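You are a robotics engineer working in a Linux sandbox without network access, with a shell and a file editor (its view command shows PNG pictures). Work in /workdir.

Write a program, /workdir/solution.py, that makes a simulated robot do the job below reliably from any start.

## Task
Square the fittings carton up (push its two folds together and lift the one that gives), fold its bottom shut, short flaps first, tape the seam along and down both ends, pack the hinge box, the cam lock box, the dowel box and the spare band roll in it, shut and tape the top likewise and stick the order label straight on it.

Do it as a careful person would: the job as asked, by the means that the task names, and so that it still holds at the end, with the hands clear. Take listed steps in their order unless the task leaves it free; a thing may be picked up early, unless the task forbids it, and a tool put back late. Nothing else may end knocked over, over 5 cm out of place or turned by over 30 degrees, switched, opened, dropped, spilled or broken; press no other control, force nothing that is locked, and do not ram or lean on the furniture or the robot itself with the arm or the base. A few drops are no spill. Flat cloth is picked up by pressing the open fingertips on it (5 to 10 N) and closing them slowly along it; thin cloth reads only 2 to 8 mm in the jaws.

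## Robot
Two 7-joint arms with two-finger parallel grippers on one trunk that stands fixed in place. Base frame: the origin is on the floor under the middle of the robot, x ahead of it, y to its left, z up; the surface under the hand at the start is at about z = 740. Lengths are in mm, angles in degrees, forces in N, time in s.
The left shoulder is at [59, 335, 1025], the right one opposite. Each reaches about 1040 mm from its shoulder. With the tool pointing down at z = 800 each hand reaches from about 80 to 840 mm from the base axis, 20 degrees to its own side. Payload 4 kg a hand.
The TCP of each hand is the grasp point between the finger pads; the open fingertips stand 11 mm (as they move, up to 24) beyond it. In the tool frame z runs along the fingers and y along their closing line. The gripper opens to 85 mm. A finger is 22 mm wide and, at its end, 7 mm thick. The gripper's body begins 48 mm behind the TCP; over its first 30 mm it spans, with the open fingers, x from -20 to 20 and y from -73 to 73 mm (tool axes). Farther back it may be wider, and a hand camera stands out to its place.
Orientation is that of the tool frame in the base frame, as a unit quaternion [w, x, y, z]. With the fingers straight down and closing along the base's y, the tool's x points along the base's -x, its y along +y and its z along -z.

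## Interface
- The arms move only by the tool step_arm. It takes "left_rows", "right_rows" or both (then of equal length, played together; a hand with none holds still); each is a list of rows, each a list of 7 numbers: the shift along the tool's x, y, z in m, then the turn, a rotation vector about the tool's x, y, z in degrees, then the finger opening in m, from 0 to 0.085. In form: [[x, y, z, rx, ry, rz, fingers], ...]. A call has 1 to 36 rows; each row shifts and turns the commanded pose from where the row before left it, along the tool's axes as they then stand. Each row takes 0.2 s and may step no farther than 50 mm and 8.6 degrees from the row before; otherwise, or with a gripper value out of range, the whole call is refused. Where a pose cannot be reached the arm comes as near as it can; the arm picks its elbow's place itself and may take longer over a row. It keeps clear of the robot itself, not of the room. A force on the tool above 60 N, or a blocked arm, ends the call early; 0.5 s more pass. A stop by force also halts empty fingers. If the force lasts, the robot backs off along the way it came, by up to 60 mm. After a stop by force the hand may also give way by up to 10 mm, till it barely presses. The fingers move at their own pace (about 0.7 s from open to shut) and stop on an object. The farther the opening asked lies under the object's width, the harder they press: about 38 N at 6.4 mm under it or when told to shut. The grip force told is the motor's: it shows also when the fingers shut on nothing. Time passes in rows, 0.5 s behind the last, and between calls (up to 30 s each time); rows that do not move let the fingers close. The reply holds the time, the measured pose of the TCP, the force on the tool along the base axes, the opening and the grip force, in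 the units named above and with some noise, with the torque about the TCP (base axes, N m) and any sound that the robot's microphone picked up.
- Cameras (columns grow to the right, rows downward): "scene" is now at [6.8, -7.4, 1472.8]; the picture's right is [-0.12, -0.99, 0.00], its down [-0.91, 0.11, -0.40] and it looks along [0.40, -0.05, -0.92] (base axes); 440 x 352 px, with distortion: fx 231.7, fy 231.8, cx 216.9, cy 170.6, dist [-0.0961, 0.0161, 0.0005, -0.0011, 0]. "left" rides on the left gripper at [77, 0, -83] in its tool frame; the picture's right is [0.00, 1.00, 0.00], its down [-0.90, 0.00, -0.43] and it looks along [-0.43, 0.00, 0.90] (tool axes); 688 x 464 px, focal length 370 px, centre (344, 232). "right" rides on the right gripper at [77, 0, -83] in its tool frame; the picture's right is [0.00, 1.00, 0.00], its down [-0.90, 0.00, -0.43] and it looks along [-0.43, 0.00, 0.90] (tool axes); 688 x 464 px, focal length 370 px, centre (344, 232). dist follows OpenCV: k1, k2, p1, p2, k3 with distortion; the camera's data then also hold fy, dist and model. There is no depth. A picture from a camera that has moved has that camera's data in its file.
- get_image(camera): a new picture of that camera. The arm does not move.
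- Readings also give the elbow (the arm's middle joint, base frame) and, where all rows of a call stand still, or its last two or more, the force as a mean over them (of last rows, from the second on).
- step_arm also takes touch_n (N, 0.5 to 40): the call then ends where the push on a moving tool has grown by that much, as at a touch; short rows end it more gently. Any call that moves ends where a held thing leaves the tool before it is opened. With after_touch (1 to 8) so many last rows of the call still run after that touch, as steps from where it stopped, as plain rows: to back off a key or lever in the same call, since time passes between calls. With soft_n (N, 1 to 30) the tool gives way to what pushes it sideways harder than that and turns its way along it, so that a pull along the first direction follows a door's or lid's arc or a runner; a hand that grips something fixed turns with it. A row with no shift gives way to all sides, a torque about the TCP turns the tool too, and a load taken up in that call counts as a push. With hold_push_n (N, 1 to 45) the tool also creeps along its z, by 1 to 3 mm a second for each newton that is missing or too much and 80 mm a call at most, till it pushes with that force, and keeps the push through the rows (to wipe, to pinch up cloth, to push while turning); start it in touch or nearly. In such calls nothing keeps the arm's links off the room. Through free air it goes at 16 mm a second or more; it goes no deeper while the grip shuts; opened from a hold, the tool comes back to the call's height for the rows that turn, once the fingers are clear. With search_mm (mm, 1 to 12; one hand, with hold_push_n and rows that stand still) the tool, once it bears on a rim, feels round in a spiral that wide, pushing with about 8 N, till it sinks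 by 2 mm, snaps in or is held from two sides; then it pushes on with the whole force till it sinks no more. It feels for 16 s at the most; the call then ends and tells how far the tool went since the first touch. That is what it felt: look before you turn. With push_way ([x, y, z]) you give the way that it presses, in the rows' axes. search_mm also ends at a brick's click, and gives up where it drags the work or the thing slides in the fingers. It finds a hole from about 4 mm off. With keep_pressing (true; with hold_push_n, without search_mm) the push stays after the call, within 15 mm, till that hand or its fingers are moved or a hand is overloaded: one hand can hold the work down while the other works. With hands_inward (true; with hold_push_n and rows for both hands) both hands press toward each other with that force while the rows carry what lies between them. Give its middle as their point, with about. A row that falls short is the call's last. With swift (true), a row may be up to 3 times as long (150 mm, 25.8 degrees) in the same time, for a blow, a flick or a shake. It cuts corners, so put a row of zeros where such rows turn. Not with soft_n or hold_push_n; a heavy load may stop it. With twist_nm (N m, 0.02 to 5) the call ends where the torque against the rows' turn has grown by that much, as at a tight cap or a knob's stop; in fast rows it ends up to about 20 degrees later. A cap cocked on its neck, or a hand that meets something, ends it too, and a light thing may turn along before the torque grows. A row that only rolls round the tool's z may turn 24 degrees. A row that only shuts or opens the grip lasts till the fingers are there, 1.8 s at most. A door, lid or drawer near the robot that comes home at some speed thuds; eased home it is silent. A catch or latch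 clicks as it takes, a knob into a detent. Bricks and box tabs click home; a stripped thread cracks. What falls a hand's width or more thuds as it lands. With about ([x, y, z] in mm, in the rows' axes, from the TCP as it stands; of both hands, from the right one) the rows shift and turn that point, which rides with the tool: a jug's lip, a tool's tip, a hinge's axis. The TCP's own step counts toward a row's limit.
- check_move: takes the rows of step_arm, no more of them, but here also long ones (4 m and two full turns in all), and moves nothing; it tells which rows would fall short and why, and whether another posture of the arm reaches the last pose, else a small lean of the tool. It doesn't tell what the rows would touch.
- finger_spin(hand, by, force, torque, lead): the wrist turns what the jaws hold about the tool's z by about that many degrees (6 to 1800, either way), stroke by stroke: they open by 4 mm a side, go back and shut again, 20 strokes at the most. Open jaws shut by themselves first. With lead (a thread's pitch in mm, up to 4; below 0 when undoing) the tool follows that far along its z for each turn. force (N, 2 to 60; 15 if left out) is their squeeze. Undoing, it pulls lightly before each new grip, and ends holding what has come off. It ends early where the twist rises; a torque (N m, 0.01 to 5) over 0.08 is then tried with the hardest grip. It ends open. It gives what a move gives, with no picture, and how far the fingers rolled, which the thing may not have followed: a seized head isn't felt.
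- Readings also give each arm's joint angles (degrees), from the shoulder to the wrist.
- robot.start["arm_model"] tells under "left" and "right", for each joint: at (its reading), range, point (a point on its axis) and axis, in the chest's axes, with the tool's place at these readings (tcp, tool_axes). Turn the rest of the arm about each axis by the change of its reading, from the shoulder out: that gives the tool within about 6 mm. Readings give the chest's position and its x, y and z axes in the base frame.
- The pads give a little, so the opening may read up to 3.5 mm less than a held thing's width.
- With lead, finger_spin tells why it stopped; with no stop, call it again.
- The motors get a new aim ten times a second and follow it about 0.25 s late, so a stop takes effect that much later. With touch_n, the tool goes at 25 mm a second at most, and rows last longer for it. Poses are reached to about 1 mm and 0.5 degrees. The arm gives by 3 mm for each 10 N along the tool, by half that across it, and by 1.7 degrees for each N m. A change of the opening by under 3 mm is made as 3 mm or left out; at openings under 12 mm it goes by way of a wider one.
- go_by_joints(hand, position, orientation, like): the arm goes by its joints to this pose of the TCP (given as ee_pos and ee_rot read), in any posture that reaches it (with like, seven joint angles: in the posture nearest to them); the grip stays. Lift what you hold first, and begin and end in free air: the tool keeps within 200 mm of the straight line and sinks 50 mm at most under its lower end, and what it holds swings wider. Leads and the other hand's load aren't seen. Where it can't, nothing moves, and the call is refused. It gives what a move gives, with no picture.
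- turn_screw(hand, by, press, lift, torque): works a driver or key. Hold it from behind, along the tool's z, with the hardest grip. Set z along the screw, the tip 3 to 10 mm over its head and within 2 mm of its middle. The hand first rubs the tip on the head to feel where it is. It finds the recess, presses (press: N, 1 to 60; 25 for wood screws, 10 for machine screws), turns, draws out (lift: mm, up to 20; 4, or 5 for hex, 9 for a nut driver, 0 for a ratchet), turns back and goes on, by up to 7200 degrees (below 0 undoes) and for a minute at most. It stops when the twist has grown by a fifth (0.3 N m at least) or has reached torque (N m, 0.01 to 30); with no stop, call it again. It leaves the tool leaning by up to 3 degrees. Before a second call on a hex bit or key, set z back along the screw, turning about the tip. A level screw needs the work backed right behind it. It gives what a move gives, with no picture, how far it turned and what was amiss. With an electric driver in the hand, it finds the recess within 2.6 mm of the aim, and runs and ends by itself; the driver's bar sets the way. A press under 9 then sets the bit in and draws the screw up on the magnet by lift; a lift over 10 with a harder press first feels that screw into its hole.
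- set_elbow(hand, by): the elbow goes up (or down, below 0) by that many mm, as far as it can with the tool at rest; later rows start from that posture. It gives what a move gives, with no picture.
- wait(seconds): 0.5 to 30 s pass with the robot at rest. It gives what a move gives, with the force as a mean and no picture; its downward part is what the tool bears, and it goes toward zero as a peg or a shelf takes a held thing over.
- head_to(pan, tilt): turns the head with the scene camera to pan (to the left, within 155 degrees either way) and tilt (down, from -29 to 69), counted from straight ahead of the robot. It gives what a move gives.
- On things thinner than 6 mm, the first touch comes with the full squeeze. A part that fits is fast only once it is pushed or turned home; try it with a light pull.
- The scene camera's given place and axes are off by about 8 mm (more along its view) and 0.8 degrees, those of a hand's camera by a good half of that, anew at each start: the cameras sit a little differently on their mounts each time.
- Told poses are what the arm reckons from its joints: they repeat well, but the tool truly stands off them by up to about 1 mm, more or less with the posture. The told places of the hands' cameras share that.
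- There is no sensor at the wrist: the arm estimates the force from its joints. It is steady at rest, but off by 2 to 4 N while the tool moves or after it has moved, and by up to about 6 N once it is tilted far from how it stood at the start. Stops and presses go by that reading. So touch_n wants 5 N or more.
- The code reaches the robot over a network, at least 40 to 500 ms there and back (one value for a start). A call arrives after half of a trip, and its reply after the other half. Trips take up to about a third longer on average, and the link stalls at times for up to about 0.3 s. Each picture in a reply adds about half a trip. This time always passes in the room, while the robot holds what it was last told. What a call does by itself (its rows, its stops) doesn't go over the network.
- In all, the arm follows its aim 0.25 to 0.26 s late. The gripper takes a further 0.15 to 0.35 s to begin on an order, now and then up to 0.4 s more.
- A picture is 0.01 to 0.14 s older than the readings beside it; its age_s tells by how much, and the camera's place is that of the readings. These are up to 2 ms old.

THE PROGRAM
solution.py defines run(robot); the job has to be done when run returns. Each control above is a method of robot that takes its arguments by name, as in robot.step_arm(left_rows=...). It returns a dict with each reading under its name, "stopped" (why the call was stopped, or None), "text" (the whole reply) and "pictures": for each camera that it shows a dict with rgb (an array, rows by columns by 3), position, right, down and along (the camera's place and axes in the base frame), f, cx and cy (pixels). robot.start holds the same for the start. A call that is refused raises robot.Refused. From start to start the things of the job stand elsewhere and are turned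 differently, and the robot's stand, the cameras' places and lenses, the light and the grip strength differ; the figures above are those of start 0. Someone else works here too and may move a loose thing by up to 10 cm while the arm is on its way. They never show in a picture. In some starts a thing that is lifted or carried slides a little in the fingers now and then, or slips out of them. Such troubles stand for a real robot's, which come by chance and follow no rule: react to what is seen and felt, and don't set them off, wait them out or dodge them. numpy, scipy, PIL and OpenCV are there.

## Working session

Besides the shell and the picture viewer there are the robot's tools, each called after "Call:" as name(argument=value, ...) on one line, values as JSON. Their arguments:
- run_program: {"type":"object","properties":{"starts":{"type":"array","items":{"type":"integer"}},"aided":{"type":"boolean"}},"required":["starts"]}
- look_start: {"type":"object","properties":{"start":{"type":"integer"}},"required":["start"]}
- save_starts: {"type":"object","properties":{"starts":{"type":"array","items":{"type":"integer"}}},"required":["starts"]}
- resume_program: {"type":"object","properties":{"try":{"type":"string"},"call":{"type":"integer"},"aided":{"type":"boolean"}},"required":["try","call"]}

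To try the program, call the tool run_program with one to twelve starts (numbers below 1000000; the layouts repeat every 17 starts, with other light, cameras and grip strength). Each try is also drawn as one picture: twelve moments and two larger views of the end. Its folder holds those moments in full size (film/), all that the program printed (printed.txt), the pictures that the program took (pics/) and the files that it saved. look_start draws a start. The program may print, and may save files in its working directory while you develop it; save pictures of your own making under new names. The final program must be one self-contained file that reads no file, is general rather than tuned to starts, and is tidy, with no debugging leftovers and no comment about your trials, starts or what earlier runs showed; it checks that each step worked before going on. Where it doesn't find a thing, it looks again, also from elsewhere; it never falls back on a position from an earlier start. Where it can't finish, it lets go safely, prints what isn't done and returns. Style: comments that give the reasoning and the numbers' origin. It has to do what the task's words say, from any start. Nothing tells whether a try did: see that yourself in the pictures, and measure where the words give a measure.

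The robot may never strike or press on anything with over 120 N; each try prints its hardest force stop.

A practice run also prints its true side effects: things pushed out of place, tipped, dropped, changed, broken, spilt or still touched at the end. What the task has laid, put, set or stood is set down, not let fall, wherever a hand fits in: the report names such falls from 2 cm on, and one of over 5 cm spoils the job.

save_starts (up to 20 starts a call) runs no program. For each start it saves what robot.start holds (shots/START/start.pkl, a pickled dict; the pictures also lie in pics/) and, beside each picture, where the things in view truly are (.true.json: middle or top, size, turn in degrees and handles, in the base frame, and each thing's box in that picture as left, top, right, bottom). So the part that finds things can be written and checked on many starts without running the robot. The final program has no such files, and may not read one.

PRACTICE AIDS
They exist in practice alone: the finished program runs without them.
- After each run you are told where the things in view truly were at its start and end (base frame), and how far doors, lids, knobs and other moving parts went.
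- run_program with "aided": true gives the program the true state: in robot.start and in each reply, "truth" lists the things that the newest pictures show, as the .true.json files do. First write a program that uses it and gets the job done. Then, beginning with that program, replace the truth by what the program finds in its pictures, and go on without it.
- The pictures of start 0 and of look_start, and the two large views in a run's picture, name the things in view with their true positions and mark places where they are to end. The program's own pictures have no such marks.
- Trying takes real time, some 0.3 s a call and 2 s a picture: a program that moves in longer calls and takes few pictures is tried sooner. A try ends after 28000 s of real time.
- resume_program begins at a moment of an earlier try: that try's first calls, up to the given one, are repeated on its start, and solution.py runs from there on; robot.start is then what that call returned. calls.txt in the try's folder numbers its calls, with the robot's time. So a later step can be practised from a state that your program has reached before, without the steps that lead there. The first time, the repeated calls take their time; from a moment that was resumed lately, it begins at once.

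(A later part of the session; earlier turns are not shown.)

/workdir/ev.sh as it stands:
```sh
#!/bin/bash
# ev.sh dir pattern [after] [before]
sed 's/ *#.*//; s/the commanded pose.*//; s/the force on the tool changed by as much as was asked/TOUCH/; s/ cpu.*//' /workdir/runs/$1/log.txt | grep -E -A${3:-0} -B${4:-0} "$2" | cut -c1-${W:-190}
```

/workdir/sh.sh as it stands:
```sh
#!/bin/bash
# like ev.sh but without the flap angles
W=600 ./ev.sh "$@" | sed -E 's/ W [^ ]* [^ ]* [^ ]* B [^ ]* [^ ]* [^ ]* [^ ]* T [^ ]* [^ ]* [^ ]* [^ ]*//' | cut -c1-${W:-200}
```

View /workdir/v/a.png

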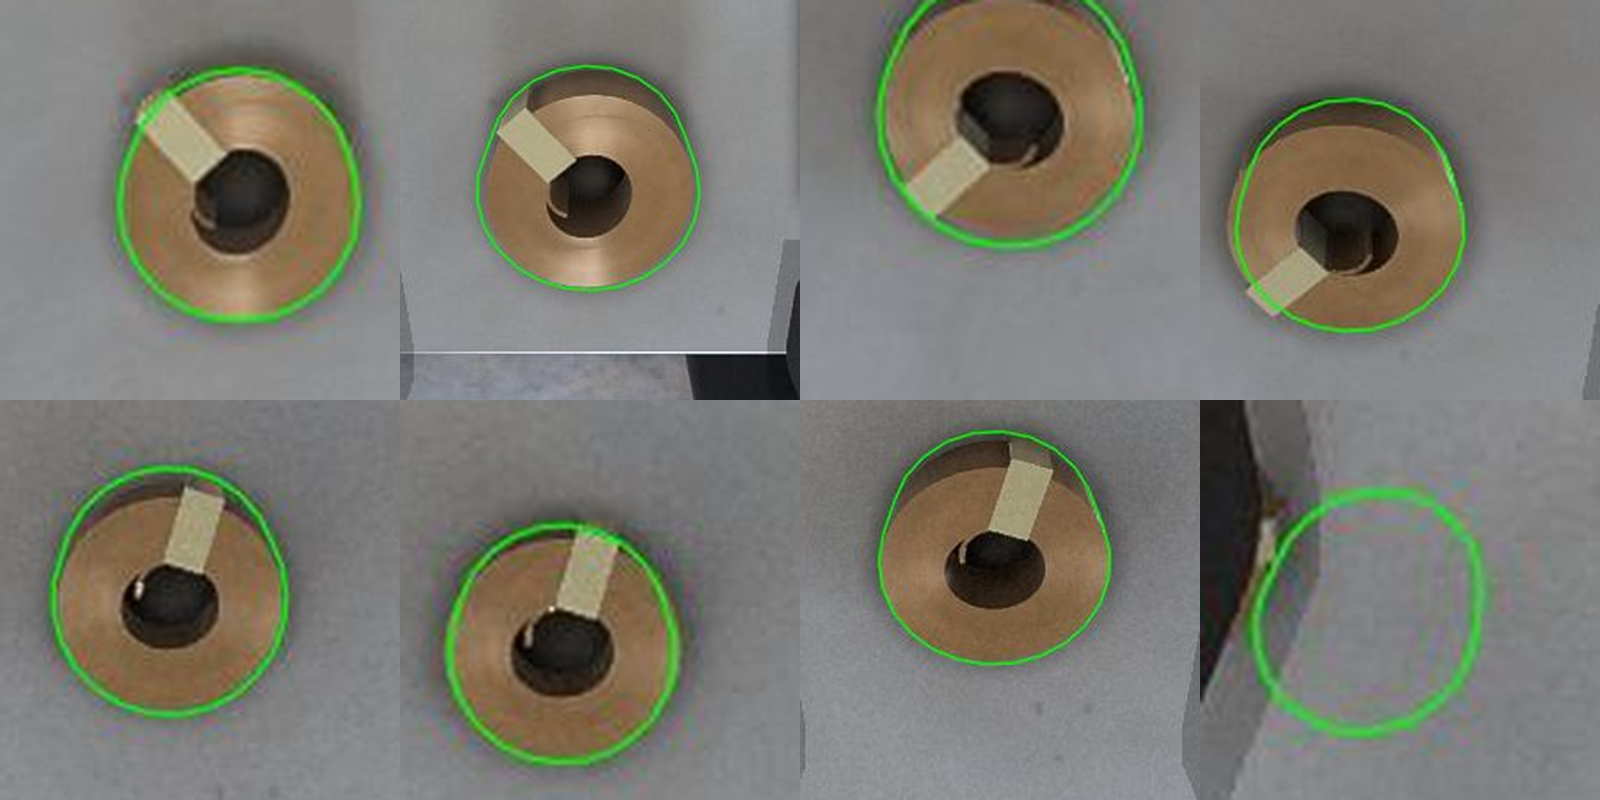

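```bash
cd /workdir && for s in 7 9; do grep -B4 -A3 "^!!.*did not get" runs/056_start$s/log.txt | sed -E 's/\|.* #/#/' | cut -c1-220; done; W=160 ./sh.sh 056_start15 "something is in" 1 8
```

```text
  see carton 1.0 s sh [96] [613 161 864] y-46.6 form 5 [0 90 90 90 90] moved [0 0] 1 err [1 1] 0.4 cpu 0.1
224 carry:1244  l[525 258 873] e[-2 3 -1] F[-8 6 2] g57/1 r[700 59 873] e[6 -6 1] F[4 -3 -0] g57/0 # t528 [-56 65 -86 119 78 43 163] [14 65 -3 45 -43 67 -38]
225 carry:1245  l[526 256 872] e[-3 4 -1] F[-9 7 2] g61/1 r[700 59 873] e[7 -7 1] F[6 -4 -2] g61/0 # t529 [-55 64 -86 119 78 43 162] [14 64 -3 46 -43 66 -38]
226 carry:1247  l[547 264 872] e[-87 0 -1] F[-6 7 1] g61/1 r[686 41 872] e[56 25 0] F[4 -4 1] g61/2 # t531 [-52 85 -104 111 82 69 176] [14 56 -3 64 -49 52 -35]
!! Trying to turn it over: the left hand did not get where it was sent.
227 let_go:2233  l[536 278 1091] e[-1 -2 1] F[-1 0 0] g60/0 # t534 [-45 75 -134 92 71 98 175]
228 let_go:2233  r[680 22 1086] e[-3 4 0] F[1 3 1] g60/0 # t537 [14 45 1 47 -43 75 -56]
229 let_go:2234  l[499 358 1080] e[-1 -2 -0] F[1 -1 1] g60/0 # t545 [-69 29 -94 99 40 67 -32]
  see order  1.0 r sh [100] [732 -338 815] y-345.7   moved [-0 0] 0 err [-1 -0] 0.3 cpu 0.0
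445 take_label:1840  l[653 -285 868] e[-1 -1 4] F[4 -2 1] g26/0 # t1028 [82 92 78 84 -176 45 -175]
  see order  1.0 r sh [100] [732 -338 815] y-345.7   moved [0 -0] -0 err [-1 -0] 0.3 cpu 0.0
447 take_label:1842  l[652 -287 864] e[-34 28 44] F[6 -1 2] g26/0 # t1030 [82 92 78 83 -176 44 -175]
!! Trying to stick the label on: the left hand did not get where it was sent.
448 let_go:2233  r[700 -363 1142] e[-0 0 -1] F[1 1 0] g85/0 # t1031 [-25 35 -44 52 23 77 -10]
449 let_go:2233  l[628 -262 1068] e[1 1 1] F[2 -2 1] g26/0 # t1034 [80 55 62 90 -152 37 -158]
450 let_go:2234  l[502 413 1081] e[2 1 1] F[3 -0 -1] g26/0 # t1042 [53 17 88 99 -30 66 41]
  -> work_spots [606 20 864] y-90 [618 140 864] y-20
  -> squaring_place [531 -19 740] y-87
53 clear:2064  r[500 -408 1080] e[-0 -0 0] F[0 -0 0] g85/0 | 528,55,742 y-87 t0
54 take_good:1700  l[636 233 970] e[0 -1 0] F[1 0 2] g85/0 | 528,55,742 y-87 t0
  see cam lo 1.0 l sh [62 9 100 9 14 8 11 11 6 43 48 47 8 15 4 [637 234 740] y-60.8   moved [1 0] 0 err [0 1] 0.2
56 take_good:1700  l[637 234 824] e[-0 -0 -1] F[1 -0 2] g76/0 | 528,55,742 y-87 t0
  see cam lo 0.9 l sh [91] [637 234 740] y-60.7   moved [0 0] 0 err [0 1] 0.3
58 take_good:1702  l[638 235 784] e[0 0 0] F[1 -2 2] g76/0 | 528,55,742 y-87 t0 STOP stopped in row 11 (left hand): TOUCH; 
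!! Trying to square the carton up: something is in the way.
59 let_go:2233  r[488 -408 1113] e[-0 0 -0] F[-1 1 1] g85/0 | 528,55,742 y-87 t0
```

```bash
cd /workdir && for s in 7 8 9 10 11 12 13 14 0 15 2; do echo -n "$s: "; grep -E "^[0-9]+ (roll|tape_end|tape_seam:1483)|-> (tape_seam|bare_seam)" runs/056_start$s/log.txt | sed -E 's/^[0-9]+ (roll|tape_end|tape_seam):[0-9]+ +r\[[^]]*\] e\[([^]]*)\] F\[[^]]*\] g([0-9]+)\/[0-9]+.*/(\2|\3)/; s/-0/0/g; s/  -> //' | tr '\n' ' ' | cut -c1-700; echo; done
```

```text
7: (-1 0 1|22) (3 -3 1|22) (2 -3 1|22) (-1 0 4|22) (-1 0 5|22) (0 -1 5|22) (1 -1 3|22) (-3 1 -2|22) (-4 0 -3|22) (-4 0 -2|22) (-4 0 -2|22) tape_seam True bare_seam 0.0 0.0 

8: (-1 0 0|22) (4 -3 0|22) (3 -4 0|22) (-1 -2 5|22) (0 -2 5|22) (0 0 5|22) (0 1 3|22) (-3 2 0|22) (-3 3 0|22) tape_seam True bare_seam 0.0 0.0 

9: (0 0 0|22) (4 -4 1|22) (3 -3 0|22) (0 0 5|22) (0 -1 5|22) (0 0 5|22) (0 1 3|22) (-3 2 -2|22) (-3 2 -1|22) tape_seam True bare_seam 0.0 0.0 (0 0 1|22) (3 -4 1|22) (3 -3 0|22) (0 0 5|22) (-1 0 5|22) (0 -1 6|22) (0 -1 4|22) (-6 2 0|22) (-5 2 0|22) tape_seam True bare_seam 0.0 0.0 

10: (0 0 0|22) (3 -3 0|22) (4 -2 0|22) (0 0 5|22) (0 0 5|22) (1 0 6|22) (1 0 4|22) (-4 3 0|22) (-4 3 0|22) tape_seam True bare_seam 0.0 0.0 (0 0 0|22) (3 -2 0|22) (3 -2 0|22) (-1 -1 6|22) (0 -1 5|22) (0 0 6|22) (0 0 4|22) (-6 2 -2|22) (-4 2 -2|22) tape_seam True bare_seam 0.0 0.0 

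11: (0 0 0|22) (4 -2 0|22) (3 -3 0|22) (0 -1 2|22) (0 -1 5|22) (1 0 5|22) (1 -1 4|22) (-3 0 -1|22) (-3 -1 0|22) tape_seam True bare_seam 0.0 0.0 (0 0 0|22) (2 -2 1|22) (3 -2 0|22) (0 0 4|22) (0 0 5|22) (1 0 5|22) (1 0 4|22) (-4 3 -2|22) (-3 3 -1|22) tape_seam True bare_seam 0.0 0.0 

12: (0 -1 0|22) (3 -3 0|22) (3 -3 -1|22) (0 -1 2|22) (-1 -1 5|22) (2 -1 5|22) (0 -1 3|22) (-2 2 -2|22) (-3 2 -3|22) (-4 2 -3|22) (-3 2 -2|22) tape_seam True bare_seam 0.0 0.0 (0 -1 1|22) (3 -2 0|22) (3 -3 0|22) (3 -2 0|22) (3 -3 0|22) (4 -2 0|22) (4 -3 0|22) (4 -2 -1|23) (0 -1 5|22) (0 0 6|22) (0 -1 7|22) (0 0 5|22) (-5 3 -2|22) (-3 2 -2|22) tape_seam True bare_seam 0.0 0.0 

13: (0 0 1|22) (3 -2 1|22) (3 -2 1|22) (0 0 11|22) (0 1 8|22) (2 -1 6|22) (2 0 4|22) (-4 3 -3|22) (-3 3 -2|22) (-3 3 -3|22) (-4 3 -3|22) (-4 3 -3|22) (-3 2 -4|22) (-4 3 -3|22) (-4 3 -3|22) tape_seam False bare_seam 0.0 0.0 (-1 1 1|22) (3 -3 1|22) (3 -3 0|22) (0 0 5|22) (0 0 5|22) (1 -1 6|22) (0 0 4|22) (-4 2 1|22) (-4 3 1|22) tape_seam True bare_seam 0.0 0.0 (0 -1 1|22) (3 -2 1|22) (2 -3 0|22) (0 -1 5|22) (0 -1 6|22) (0 0 7|22) (1 -1 5|22) (-4 1 -2|22) (-4 1 -2|22) tape_seam True bare_seam 0.0 0.0 

14: (0 0 0|22) (3 -2 0|22) (3 -2 0|22) (0 0 5|22) (0 0 5|22) (0 -1 5|22) (0 -1 4|22) (-4 0 -1|22) (-4 0 -1|22) tape_seam True bare_seam 0.0 0.0 (0 0 0|22) (3 -3 0|22) (3 -3 0|22) (0 -1 5|22) (-1 -1 5|22) (0 0 5|22) (0 -1 3|22) (-4 1 -3|22) (-4 1 -2|22) tape_seam True bare_seam 0.0 0.0 

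0: (0 0 0|22) (3 -2 0|22) (3 -2 0|22) (1 -1 4|22) (1 -1 5|22) (-1 0 6|22) (0 0 4|22) (-1 0 -4|22) (-3 1 -3|22) (-3 1 -3|22) tape_seam True bare_seam 0.0 0.0 

15: (0 0 0|22) (4 -4 0|22) (4 -3 -1|22) (0 -1 4|22) (0 -1 5|22) (0 -1 5|22) (0 -1 4|22) (-4 0 -1|22) (-3 0 -1|22) tape_seam True bare_seam 0.0 0.0 (-1 0 0|22) (4 -3 1|22) (3 -3 1|22) (0 -1 3|22) (0 -1 5|22) (1 -1 6|22) (0 -1 4|22) (-4 -1 -1|22) (-5 -1 -1|22) (-5 0 0|22) tape_seam True bare_seam 0.0 0.0 

2: (0 0 0|22) (3 -3 1|22) (3 -3 0|22) (0 -1 5|22) (0 -1 5|22) (0 0 6|22) (0 1 4|22) (-3 3 0|22) (-3 4 0|22) tape_seam True bare_seam 0.0 0.0 (0 0 0|22) (3 -2 -1|22) (4 -3 -1|22) (0 -1 6|22) (0 0 5|22) (0 -1 6|22) (0 -1 4|22) (-6 2 0|22) (-4 2 0|22) tape_seam True bare_seam 0.0 0.0 
```

```bash
cd /workdir && wc -l src/*.py && cat src/job.py
```

```text
   436 src/core.py
   153 src/dbg.py
    18 src/e1.py
    21 src/e2.py
    20 src/e3.py
    18 src/e4.py
    23 src/e5.py
    19 src/e6.py
   552 src/eyes.py
   363 src/job.py
    38 src/job0.py
    33 src/plan.py
    21 src/rec.py
   933 src/skills.py
     1 src/state.py
     4 src/stop5.py
  2653 total


# ---------------------------------------------------------------- where to work

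TURNING = 160   # the carton needs this radius to swing or flip: 146 to its farthest corner


def clearance(discs, points):
    """The least gap between discs on the table (x, y, radius) and points."""
    return (cdist(points[:, :2], discs[:, :2]) - discs[:, 2]).min()


def discs(places, radius):
    return np.array([(*place.middle[:2], radius) for place in places])


def work_spots(body, eyes):
    """Where to stand the carton: across for flips and packing, and more or less lengthwise for taping,
    whose way uses up most of the right arm's reach."""
    right, left = body.arm[RIGHT], body.arm[LEFT]
    fixed, goods = eyes.points(GUN, LABEL), [eyes.points(name) for name in GOODS]

    def space(x, y, front, back):
        """Goods can be moved, so they only count a little."""
        disc = vec(x, y, TURNING)[None]
        gap = min(x - eyes.front - front, eyes.to_leaflet(vec(x, y)) - back, clearance(disc, fixed))
        narrow = max(0, y + TURNING + 200 - eyes.left)      # the strip that is left for them
        return 3 * min(gap, 15) - 6 * sum(clearance(disc, points) < 0 for points in goods) - abs(y - 40) / 10 - narrow / 2

    def taping(x, y, yaw):
        boxes = [Place(x, y, z, yaw) for z in (ON_FLAPS, ON_BOTTOM)]
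        p, R = gun_pose(boxes[0], -117, -9, LEAN)
        off_left_arm = norm((p - 115 * R[:, 0] - left.shoulder)[:2]) - 90       # the end of the gun's handle
        return min(min(right.room(gun_pose(b, 150, DOWN, 0), gun_pose(b, 118, 15, 0), gun_pose(b, -117, -9, LEAN),
                                  gun_pose(b, -145, DOWN, 30)), left.room(beside_pose(b)), off_left_arm) for b in boxes)

    def strain(x, y, yaw):
        ways = [[gun_pose(Place(x, y, z, yaw), *point) for point in TAPE_WAY] for z in (ON_FLAPS, ON_BOTTOM)]
        return max(min((right.strain(q, way) for q in right.postures(way[0])), default=100) for way in ways)

    def turning(x, y):
        low = Place(x, y, ON_BOTTOM, -90)
        return min(Carry(body, low.but(z=ON_SIDE), low, True, True).margin,
                   left.room(pack_pose(low, 55, 0, 0, 200), pack_pose(low, 55, -25, -17, 68)) + 20)

    grid = [(x, y) for x in eyes.front + np.arange(100, 300, 12) for y in range(-80, 221, 20)]
    # The gun's roll stands out 205 behind the middle at the height of the leaflet's foot.
    spaces = sorted(((space(x, y, 125, 205), x, y) for x, y in grid), reverse=True)
    expect(spaces[0][0] > -120, 'there is no room to work')
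    spots = sorted(((room + min(taping(x, y, yaw), 60) - abs(yaw + 10) / 2, x, y, yaw)
                    for room, x, y in spaces[:110] for yaw in range(-25, 6, 5)), reverse=True)
    _, x, y, yaw = max(spots[:30:2], key=lambda spot: spot[0] - strain(*spot[1:]))
    spaces = sorted(((space(*spot, 95, TURNING) - norm(vec(x, y) - spot) / 10, *spot) for spot in grid), reverse=True)
    across = max(spaces[:70:2], key=lambda s: s[0] + turning(*s[1:]))[1:]
    return Place(*across, ON_FLAPS, -90), Place(x, y, ON_FLAPS, yaw)


def swept(start, goal):
    """Points on the flat carton's outline as it is first shifted and then turned from start to goal."""
    corners = sheet((-FOLD, FOLD), (-124.5, 124.5), (0, 0))
    outline = np.linspace(corners, corners[[1, 3, 0, 2]], 13)[:12].reshape(-1, 3)
    between = goal.but(yaw=start.yaw)
    places = [start.toward(between, f) for f in np.linspace(0, 1, 5)] + [between.toward(goal, f) for f in np.linspace(0, 1, 6)]
    return np.array([place.put(outline) for place in places])


def squaring_zone(flat, goal, across):
    """Where no goods may be while the flat carton is dragged to goal, squared up and flipped."""
    zone = [discs([Place(*goal.at(-FOLD - 20, ALONG), 0)], 42), discs([squared(goal), across], TURNING),
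            discs([Place(*place.at(-165, -40), 0) for place in (squared(goal), across)], 60)]     # the left hand in flips
    if goal is not flat:
        points = swept(flat, goal)[1:].reshape(-1, 3)
        zone.append(np.c_[points[:, :2], np.full(len(points), 8)])
    return np.vstack(zone)


def squaring_place(body, eyes, across):
    """Where to square the carton up: as it lies, or dragged to where fingers fit at its folds and it is in good reach."""
    flat = eyes.place[CARTON]
    fixed, goods = eyes.points(GUN, LABEL), [eyes.points(name)[::3] for name in GOODS]
    fixed_discs = np.c_[fixed[::2, :2], np.zeros(len(fixed[::2]))]

    def gaps(outline):
        return min(clearance(fixed_discs, outline), eyes.to_leaflet(outline).min())

    def merit(goal):
        left, right = fold_poses(goal)
        lying = squared(goal)
        needs = [hand_gap(right, fixed) - 6, clearance(discs([lying], TURNING), fixed),
                 eyes.to_leaflet(lying.middle) - TURNING, min(goal.at(u, -48)[0] for u in (-FOLD, FOLD)) - eyes.front - 20,
                 body.arm[LEFT].room(shifted(left, 65 * Z)) - 5, body.arm[RIGHT].room(shifted(right, 65 * Z)) - 5]
        return (5 * sum(min(need, 0) for need in needs) - norm((lying.middle - across.middle)[:2]) / 4
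                - max(0, abs(goal.yaw + 90) - 12) * 4 - (goal is not flat) * (20 + norm(goal.middle - flat.middle) / 10))

    def on_the_way(goal):
        outlines, zone = swept(flat, goal), squaring_zone(flat, goal, across)
        scrape = min(0, gaps(outlines.reshape(-1, 3)) - min(gaps(outlines[0]) - 1, 8))
        return 10 * scrape - 15 * sum(clearance(zone, points) < 0 for points in goods)

    goals = [Place(*flat.middle + (dx, dy, 0), yaw) for dx in range(-150, 76, 15) for dy in range(-120, 136, 15)
             for yaw in {np.clip(flat.yaw, -100, -80), -90}]
    return max([flat] + sorted(goals, key=merit)[-120:], key=lambda goal: merit(goal) + on_the_way(goal))


# ---------------------------------------------------------------- the job

class Job:
    """The form that the carton is in tells which step comes next."""

    def __init__(self, robot):
        self.body = Body(robot)
        self.eyes = Eyes(self.body)
        self.surveyed = self.labelled = False
        self.across = self.spot = self.gun_home = self.label_way = None
        self.tape_good, self.checked, self.retaped, self.maybe_inside, self.flaws = False, [], [], [], []
        self.steps = [
            ('square the carton up', self.square), ('stand it bottom up', self.flip),
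            ('fold the short bottom flaps', self.short_flaps), ('fold the long bottom flaps', self.long_flaps),
            ('tape the bottom', self.tape), ('turn it over', self.turn_over), ('stand it upright', self.flip),
            ('pack it and fold the short top flaps', self.pack), ('fold the long top flaps', self.long_flaps),
            ('tape the top', self.tape), ('stick the label on', self.label)]

    def stage(self):
        return FORMS.index(self.eyes.model[CARTON])

    def reached(self, place=None):
        """Notes the next form; the next look checks it."""
        self.eyes.note(CARTON, place or self.eyes.place[CARTON], FORMS[self.stage() + 1])

    def loose_goods(self):
        return [name for name in GOODS if name in self.eyes.place]

    def work_zone(self):
        return discs([self.across, self.spot], TURNING)

    def clear(self, zone):
        """Sets aside the goods that lie in the zone, or that could not be picked up past the open carton."""
        body, eyes = self.body, self.eyes
        carton = np.vstack([dots(s) for s in FORMS[7].at(self.across.but(z=ON_BOTTOM))])
        in_the_way = [name for name in self.loose_goods() if clearance(zone, eyes.points(name)) < 0
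                      or self.stage() <= 7 and pick_poses(body, eyes, name, carton)[0] < 8]
        for name in sorted(in_the_way, key=lambda n: -pick_poses(body, eyes, n, eyes.others(n))[0]):
            park(body, eyes, RIGHT)
            take_good(body, eyes, name)
            set_aside(body, eyes, np.vstack([zone, discs([self.across], TURNING + 35)]))

    def square(self):
        body, eyes = self.body, self.eyes
        if not self.surveyed:
            survey(body, eyes)
            missing = find(body, eyes, GUN, LABEL, *GOODS)
            expect(not missing, 'not in sight: ' + ', '.join(missing))
            expect(look_over(body, eyes, GUN), f'the {GUN} is not as expected')
            self.surveyed = True
        self.gun_home = eyes.place[GUN]
        self.across, self.spot = work_spots(body, eyes)
        flat = eyes.place[CARTON]
        goal = squaring_place(body, eyes, self.across)
        self.clear(np.vstack([squaring_zone(flat, goal, self.across), self.work_zone()]))
        if goal is not flat:
            drag(body, eyes, goal)
        square_up(body, eyes)
        self.reached(squared(eyes.place[CARTON]))

    def flip(self):
        body, eyes, start = self.body, self.eyes, self.eyes.place[CARTON]
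        # If it has tumbled so that its taped end is the near one, the flip stands it bottom up again.
        form = FORMS[5] if self.stage() == 6 and abs(wrap(start.yaw + 90)) > 90 else FORMS[self.stage() + 1]
        end = self.across.but(z=form.height)
        if Carry(body, start, end, True, True).margin < 15:
            swing(body, eyes, self.across)
        carry(body, eyes, end, flip=True)
        eyes.note(CARTON, end, form)

    def short_flaps(self):
        swing(self.body, self.eyes, self.across)
        fold_short_flaps(self.body, self.eyes)
        self.reached()

    def long_flaps(self):
        swing(self.body, self.eyes, self.spot)
        fold_long_flaps(self.body, self.eyes)
        self.reached()

    def tape(self, again=False):
        body, eyes = self.body, self.eyes
        swing(body, eyes, self.spot)
        box = hold_shut(body, eyes)
        take_gun(body, eyes)
        self.tape_good = tape_seam(body, eyes, box)
        if not again:
            self.reached()
        self.put_gun_down()

    def check_tape(self):
        """Tapes the seam again, twice at most, if it did not sound right or shows bare card."""
        form = self.stage()
        while form not in self.checked:
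            top, end = bare_seam(self.body, self.eyes)
            good = self.tape_good and top < .05 and end < .2
            if good or self.retaped.count(form) == 2:
                self.checked.append(form)
                self.flaws += ['the tape does not cover the whole seam'] * (not good)
            else:
                self.retaped.append(form)
                self.tape(again=True)

    def turn_over(self):
        self.check_tape()
        swing(self.body, self.eyes, self.across)
        self.flip()

    def make_way(self, gap):
        """Slides the carton off a thing that has landed beside it; gap tells the fingers' room from given obstacles."""
        body, eyes, box = self.body, self.eyes, self.eyes.place[CARTON]
        walls, others = eyes.points(CARTON)[1:], eyes.others(CARTON)[::3]

        def merit(shift):
            return min(gap(walls + shift), 10) + min(cdist((walls + shift)[::4], others).min(), 20) - norm(shift) / 30

        shifts = [far * heading(way) for far in (50, 90, 130) for way in range(0, 360, 30)]
        shifts = [s for s in shifts if eyes.room(box.middle + s) > 85
                  and Carry(body, box, Place(*box.middle + s, box.yaw), abs(wrap(box.yaw, 180)) > 47, False).margin > 0]
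        expect(shifts, 'there is no room to move the carton')
        swing(body, eyes, Place(*box.middle + max(shifts, key=merit), box.yaw))

    def make_room(self, name):
        """A good that slipped may have landed too near another or the carton for the fingers."""
        body, eyes = self.body, self.eyes

        def gap(obstacles):
            return pick_poses(body, eyes, name, obstacles)[0]

        if gap(eyes.others(name)) > 0:
            return
        neighbour = max([CARTON, *self.loose_goods()], key=lambda other: gap(eyes.others(name, other)) - 99 * (other == name))
        if neighbour == CARTON:
            self.make_way(gap)
            neighbour = name
        take_good(body, eyes, neighbour)
        set_aside(body, eyes, discs([self.across], TURNING + 35))
        swing(body, eyes, self.across)

    def put_gun_down(self):
        """Back in its place if the right hand holds it the right way up; else plate down on a free spot, to be taken anew."""
        body, eyes = self.body, self.eyes
        hand = LEFT if body.carrying.get(LEFT) == GUN else RIGHT
        if body.grasp.quarter == 2:
            hand = hand_gun_over(body, eyes, hand)
        if hand == RIGHT and body.grasp.quarter == 0 and body.arm[hand].room(body.grasp.laying(self.gun_home, 110)) > -10:
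            lay_gun(body, eyes, hand, self.gun_home)
        else:
            lay_gun(body, eyes, hand, free_gun_spot(body, eyes, hand))
            del eyes.place[GUN]
            park(body, eyes, hand)

    def fetch_gun(self):
        """Brings a gun that has fallen back to its place. Where it can't be gripped, it is dragged first."""
        body, eyes = self.body, self.eyes
        for _ in range(6):
            if GUN in eyes.place and eyes.model[GUN] is GUN_MODEL:
                return
            find_fallen_gun(body, eyes)
            if pick_gun_up(body, eyes):
                self.put_gun_down()
            else:
                drag_gun(body, eyes)
        raise Trouble('the tape gun is not back in its place')

    def pack(self):
        body, eyes = self.body, self.eyes
        swing(body, eyes, self.across)
        for name in self.loose_goods():
            self.make_room(name)
            body.fly(right=watch_pose(body, eyes.place[CARTON]))
            take_good(body, eyes, name)
            try:
                put_good(body, eyes)
            except Slipped:
                box = eyes.place[CARTON]
                off = body.pose(LEFT)[0] - box.middle
                self.maybe_inside += [name] * bool(abs(off @ box.u) < HALF_LENGTH + 60 and abs(off @ box.w) < HALF_WIDTH + 60)
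                raise
        self.short_flaps()

    def label(self):
        body, eyes = self.body, self.eyes
        if LEFT not in body.carrying and (self.label_way is None or not find_label(body, eyes)):
            self.check_tape()
            swing(body, eyes, label_spot(body, eyes.place[CARTON].facing(0), -70))
            self.label_way = take_label(body, eyes)
        if LEFT in body.carrying:
            stick_label(body, eyes, self.label_way)
            park(body, eyes, LEFT)
        label = find_label(body, eyes)
        expect(label, 'the label is not on the carton')
        press_label(body, label)
        self.labelled = True
        self.flaws += ['the label is not straight'] * bool(abs(wrap(label.yaw - eyes.place[CARTON].yaw, 180)) > 8)

    def let_go(self):
        """Backs both hands off whatever they touch, lays down the gun or a good, and parks."""
        body, eyes = self.body, self.eyes
        body.aim = {h: (*body.pose(h), body.aim[h][2] if h in body.carrying else body.opening(h)) for h in HANDS}
        for h in sorted(HANDS, key=lambda h: -body.aim[h][0][2]):
            if h not in body.carrying and body.opening(h) < 30 and body.now[h + '_grip_force'] > 8:
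                body.grip(h, body.opening(h) + 12)
            p, R, _ = body.aim[h]
            back = p - 35 * R[:, 2] * (h not in body.carrying)
            up = max(0, 1060 + 120 * (body.carrying.get(h) == GUN) - p[2])
            with suppress(FellShort):
                body.move(mm=20, **{h: [(back, R), body.arm[h].within_reach((back + up * Z, R))]})
        park(body, eyes, LEFT)
        if GUN in body.carrying.values():
            self.put_gun_down()
        park(body, eyes, RIGHT)
        if body.carrying.get(LEFT) in GOODS:
            set_aside(body, eyes, self.work_zone())

    def take_stock(self):
        """Finds out how things stand: the last step may have failed, or done its work all the same."""
        body, eyes, stage = self.body, self.eyes, self.stage()
        if not self.surveyed:
            return
        # Each step begins with a look, so it either has not begun or started from the right form.
        begun = eyes.confirmed.get(CARTON) is FORMS[stage]
        packing = stage == 7 and self.loose_goods()
        eyes.stances[CARTON] = FORMS[stage:stage + 2 - bool(packing)] if begun else FORMS[stage - 1:stage + 1]
        gun = [GUN] * (GUN in eyes.place and eyes.model[GUN] is GUN_MODEL)
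        missing = find(body, eyes, CARTON, *gun, *self.loose_goods(), *[LABEL] * (self.label_way is None))
        expect(CARTON not in missing, 'the carton is in none of the forms that it should have')
        for name in set(missing) - {LABEL}:
            del eyes.place[name]
            self.flaws += [f'the {name} was dropped and not found again'] * (name in GOODS and name not in self.maybe_inside)
        self.fetch_gun()

    def run(self):
        failures = dict.fromkeys(range(len(FORMS)), 0)
        sound = True
        while not self.labelled:
            stage = self.stage()
            try:
                if not sound:
                    self.let_go()
                    self.take_stock()
                    sound, stage = True, self.stage()
                self.steps[stage][1]()
            except Trouble as trouble:
                print(f'Trying to {self.steps[stage][0]}: {trouble}.')
                sound = False
                failures[stage] += 1
                if failures[stage] > 5:
                    break
        try:
            self.let_go()
        except Trouble as trouble:
            print(f'Clearing the hands: {trouble}.')
        undone = [] if self.labelled else [name for name, _ in self.steps[self.stage():]]
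        print('Not done: ' + '; '.join(undone + self.flaws) + '.' if undone or self.flaws else 'The carton is packed, taped and labelled.')


def run(robot):
    Job(robot).run()
```

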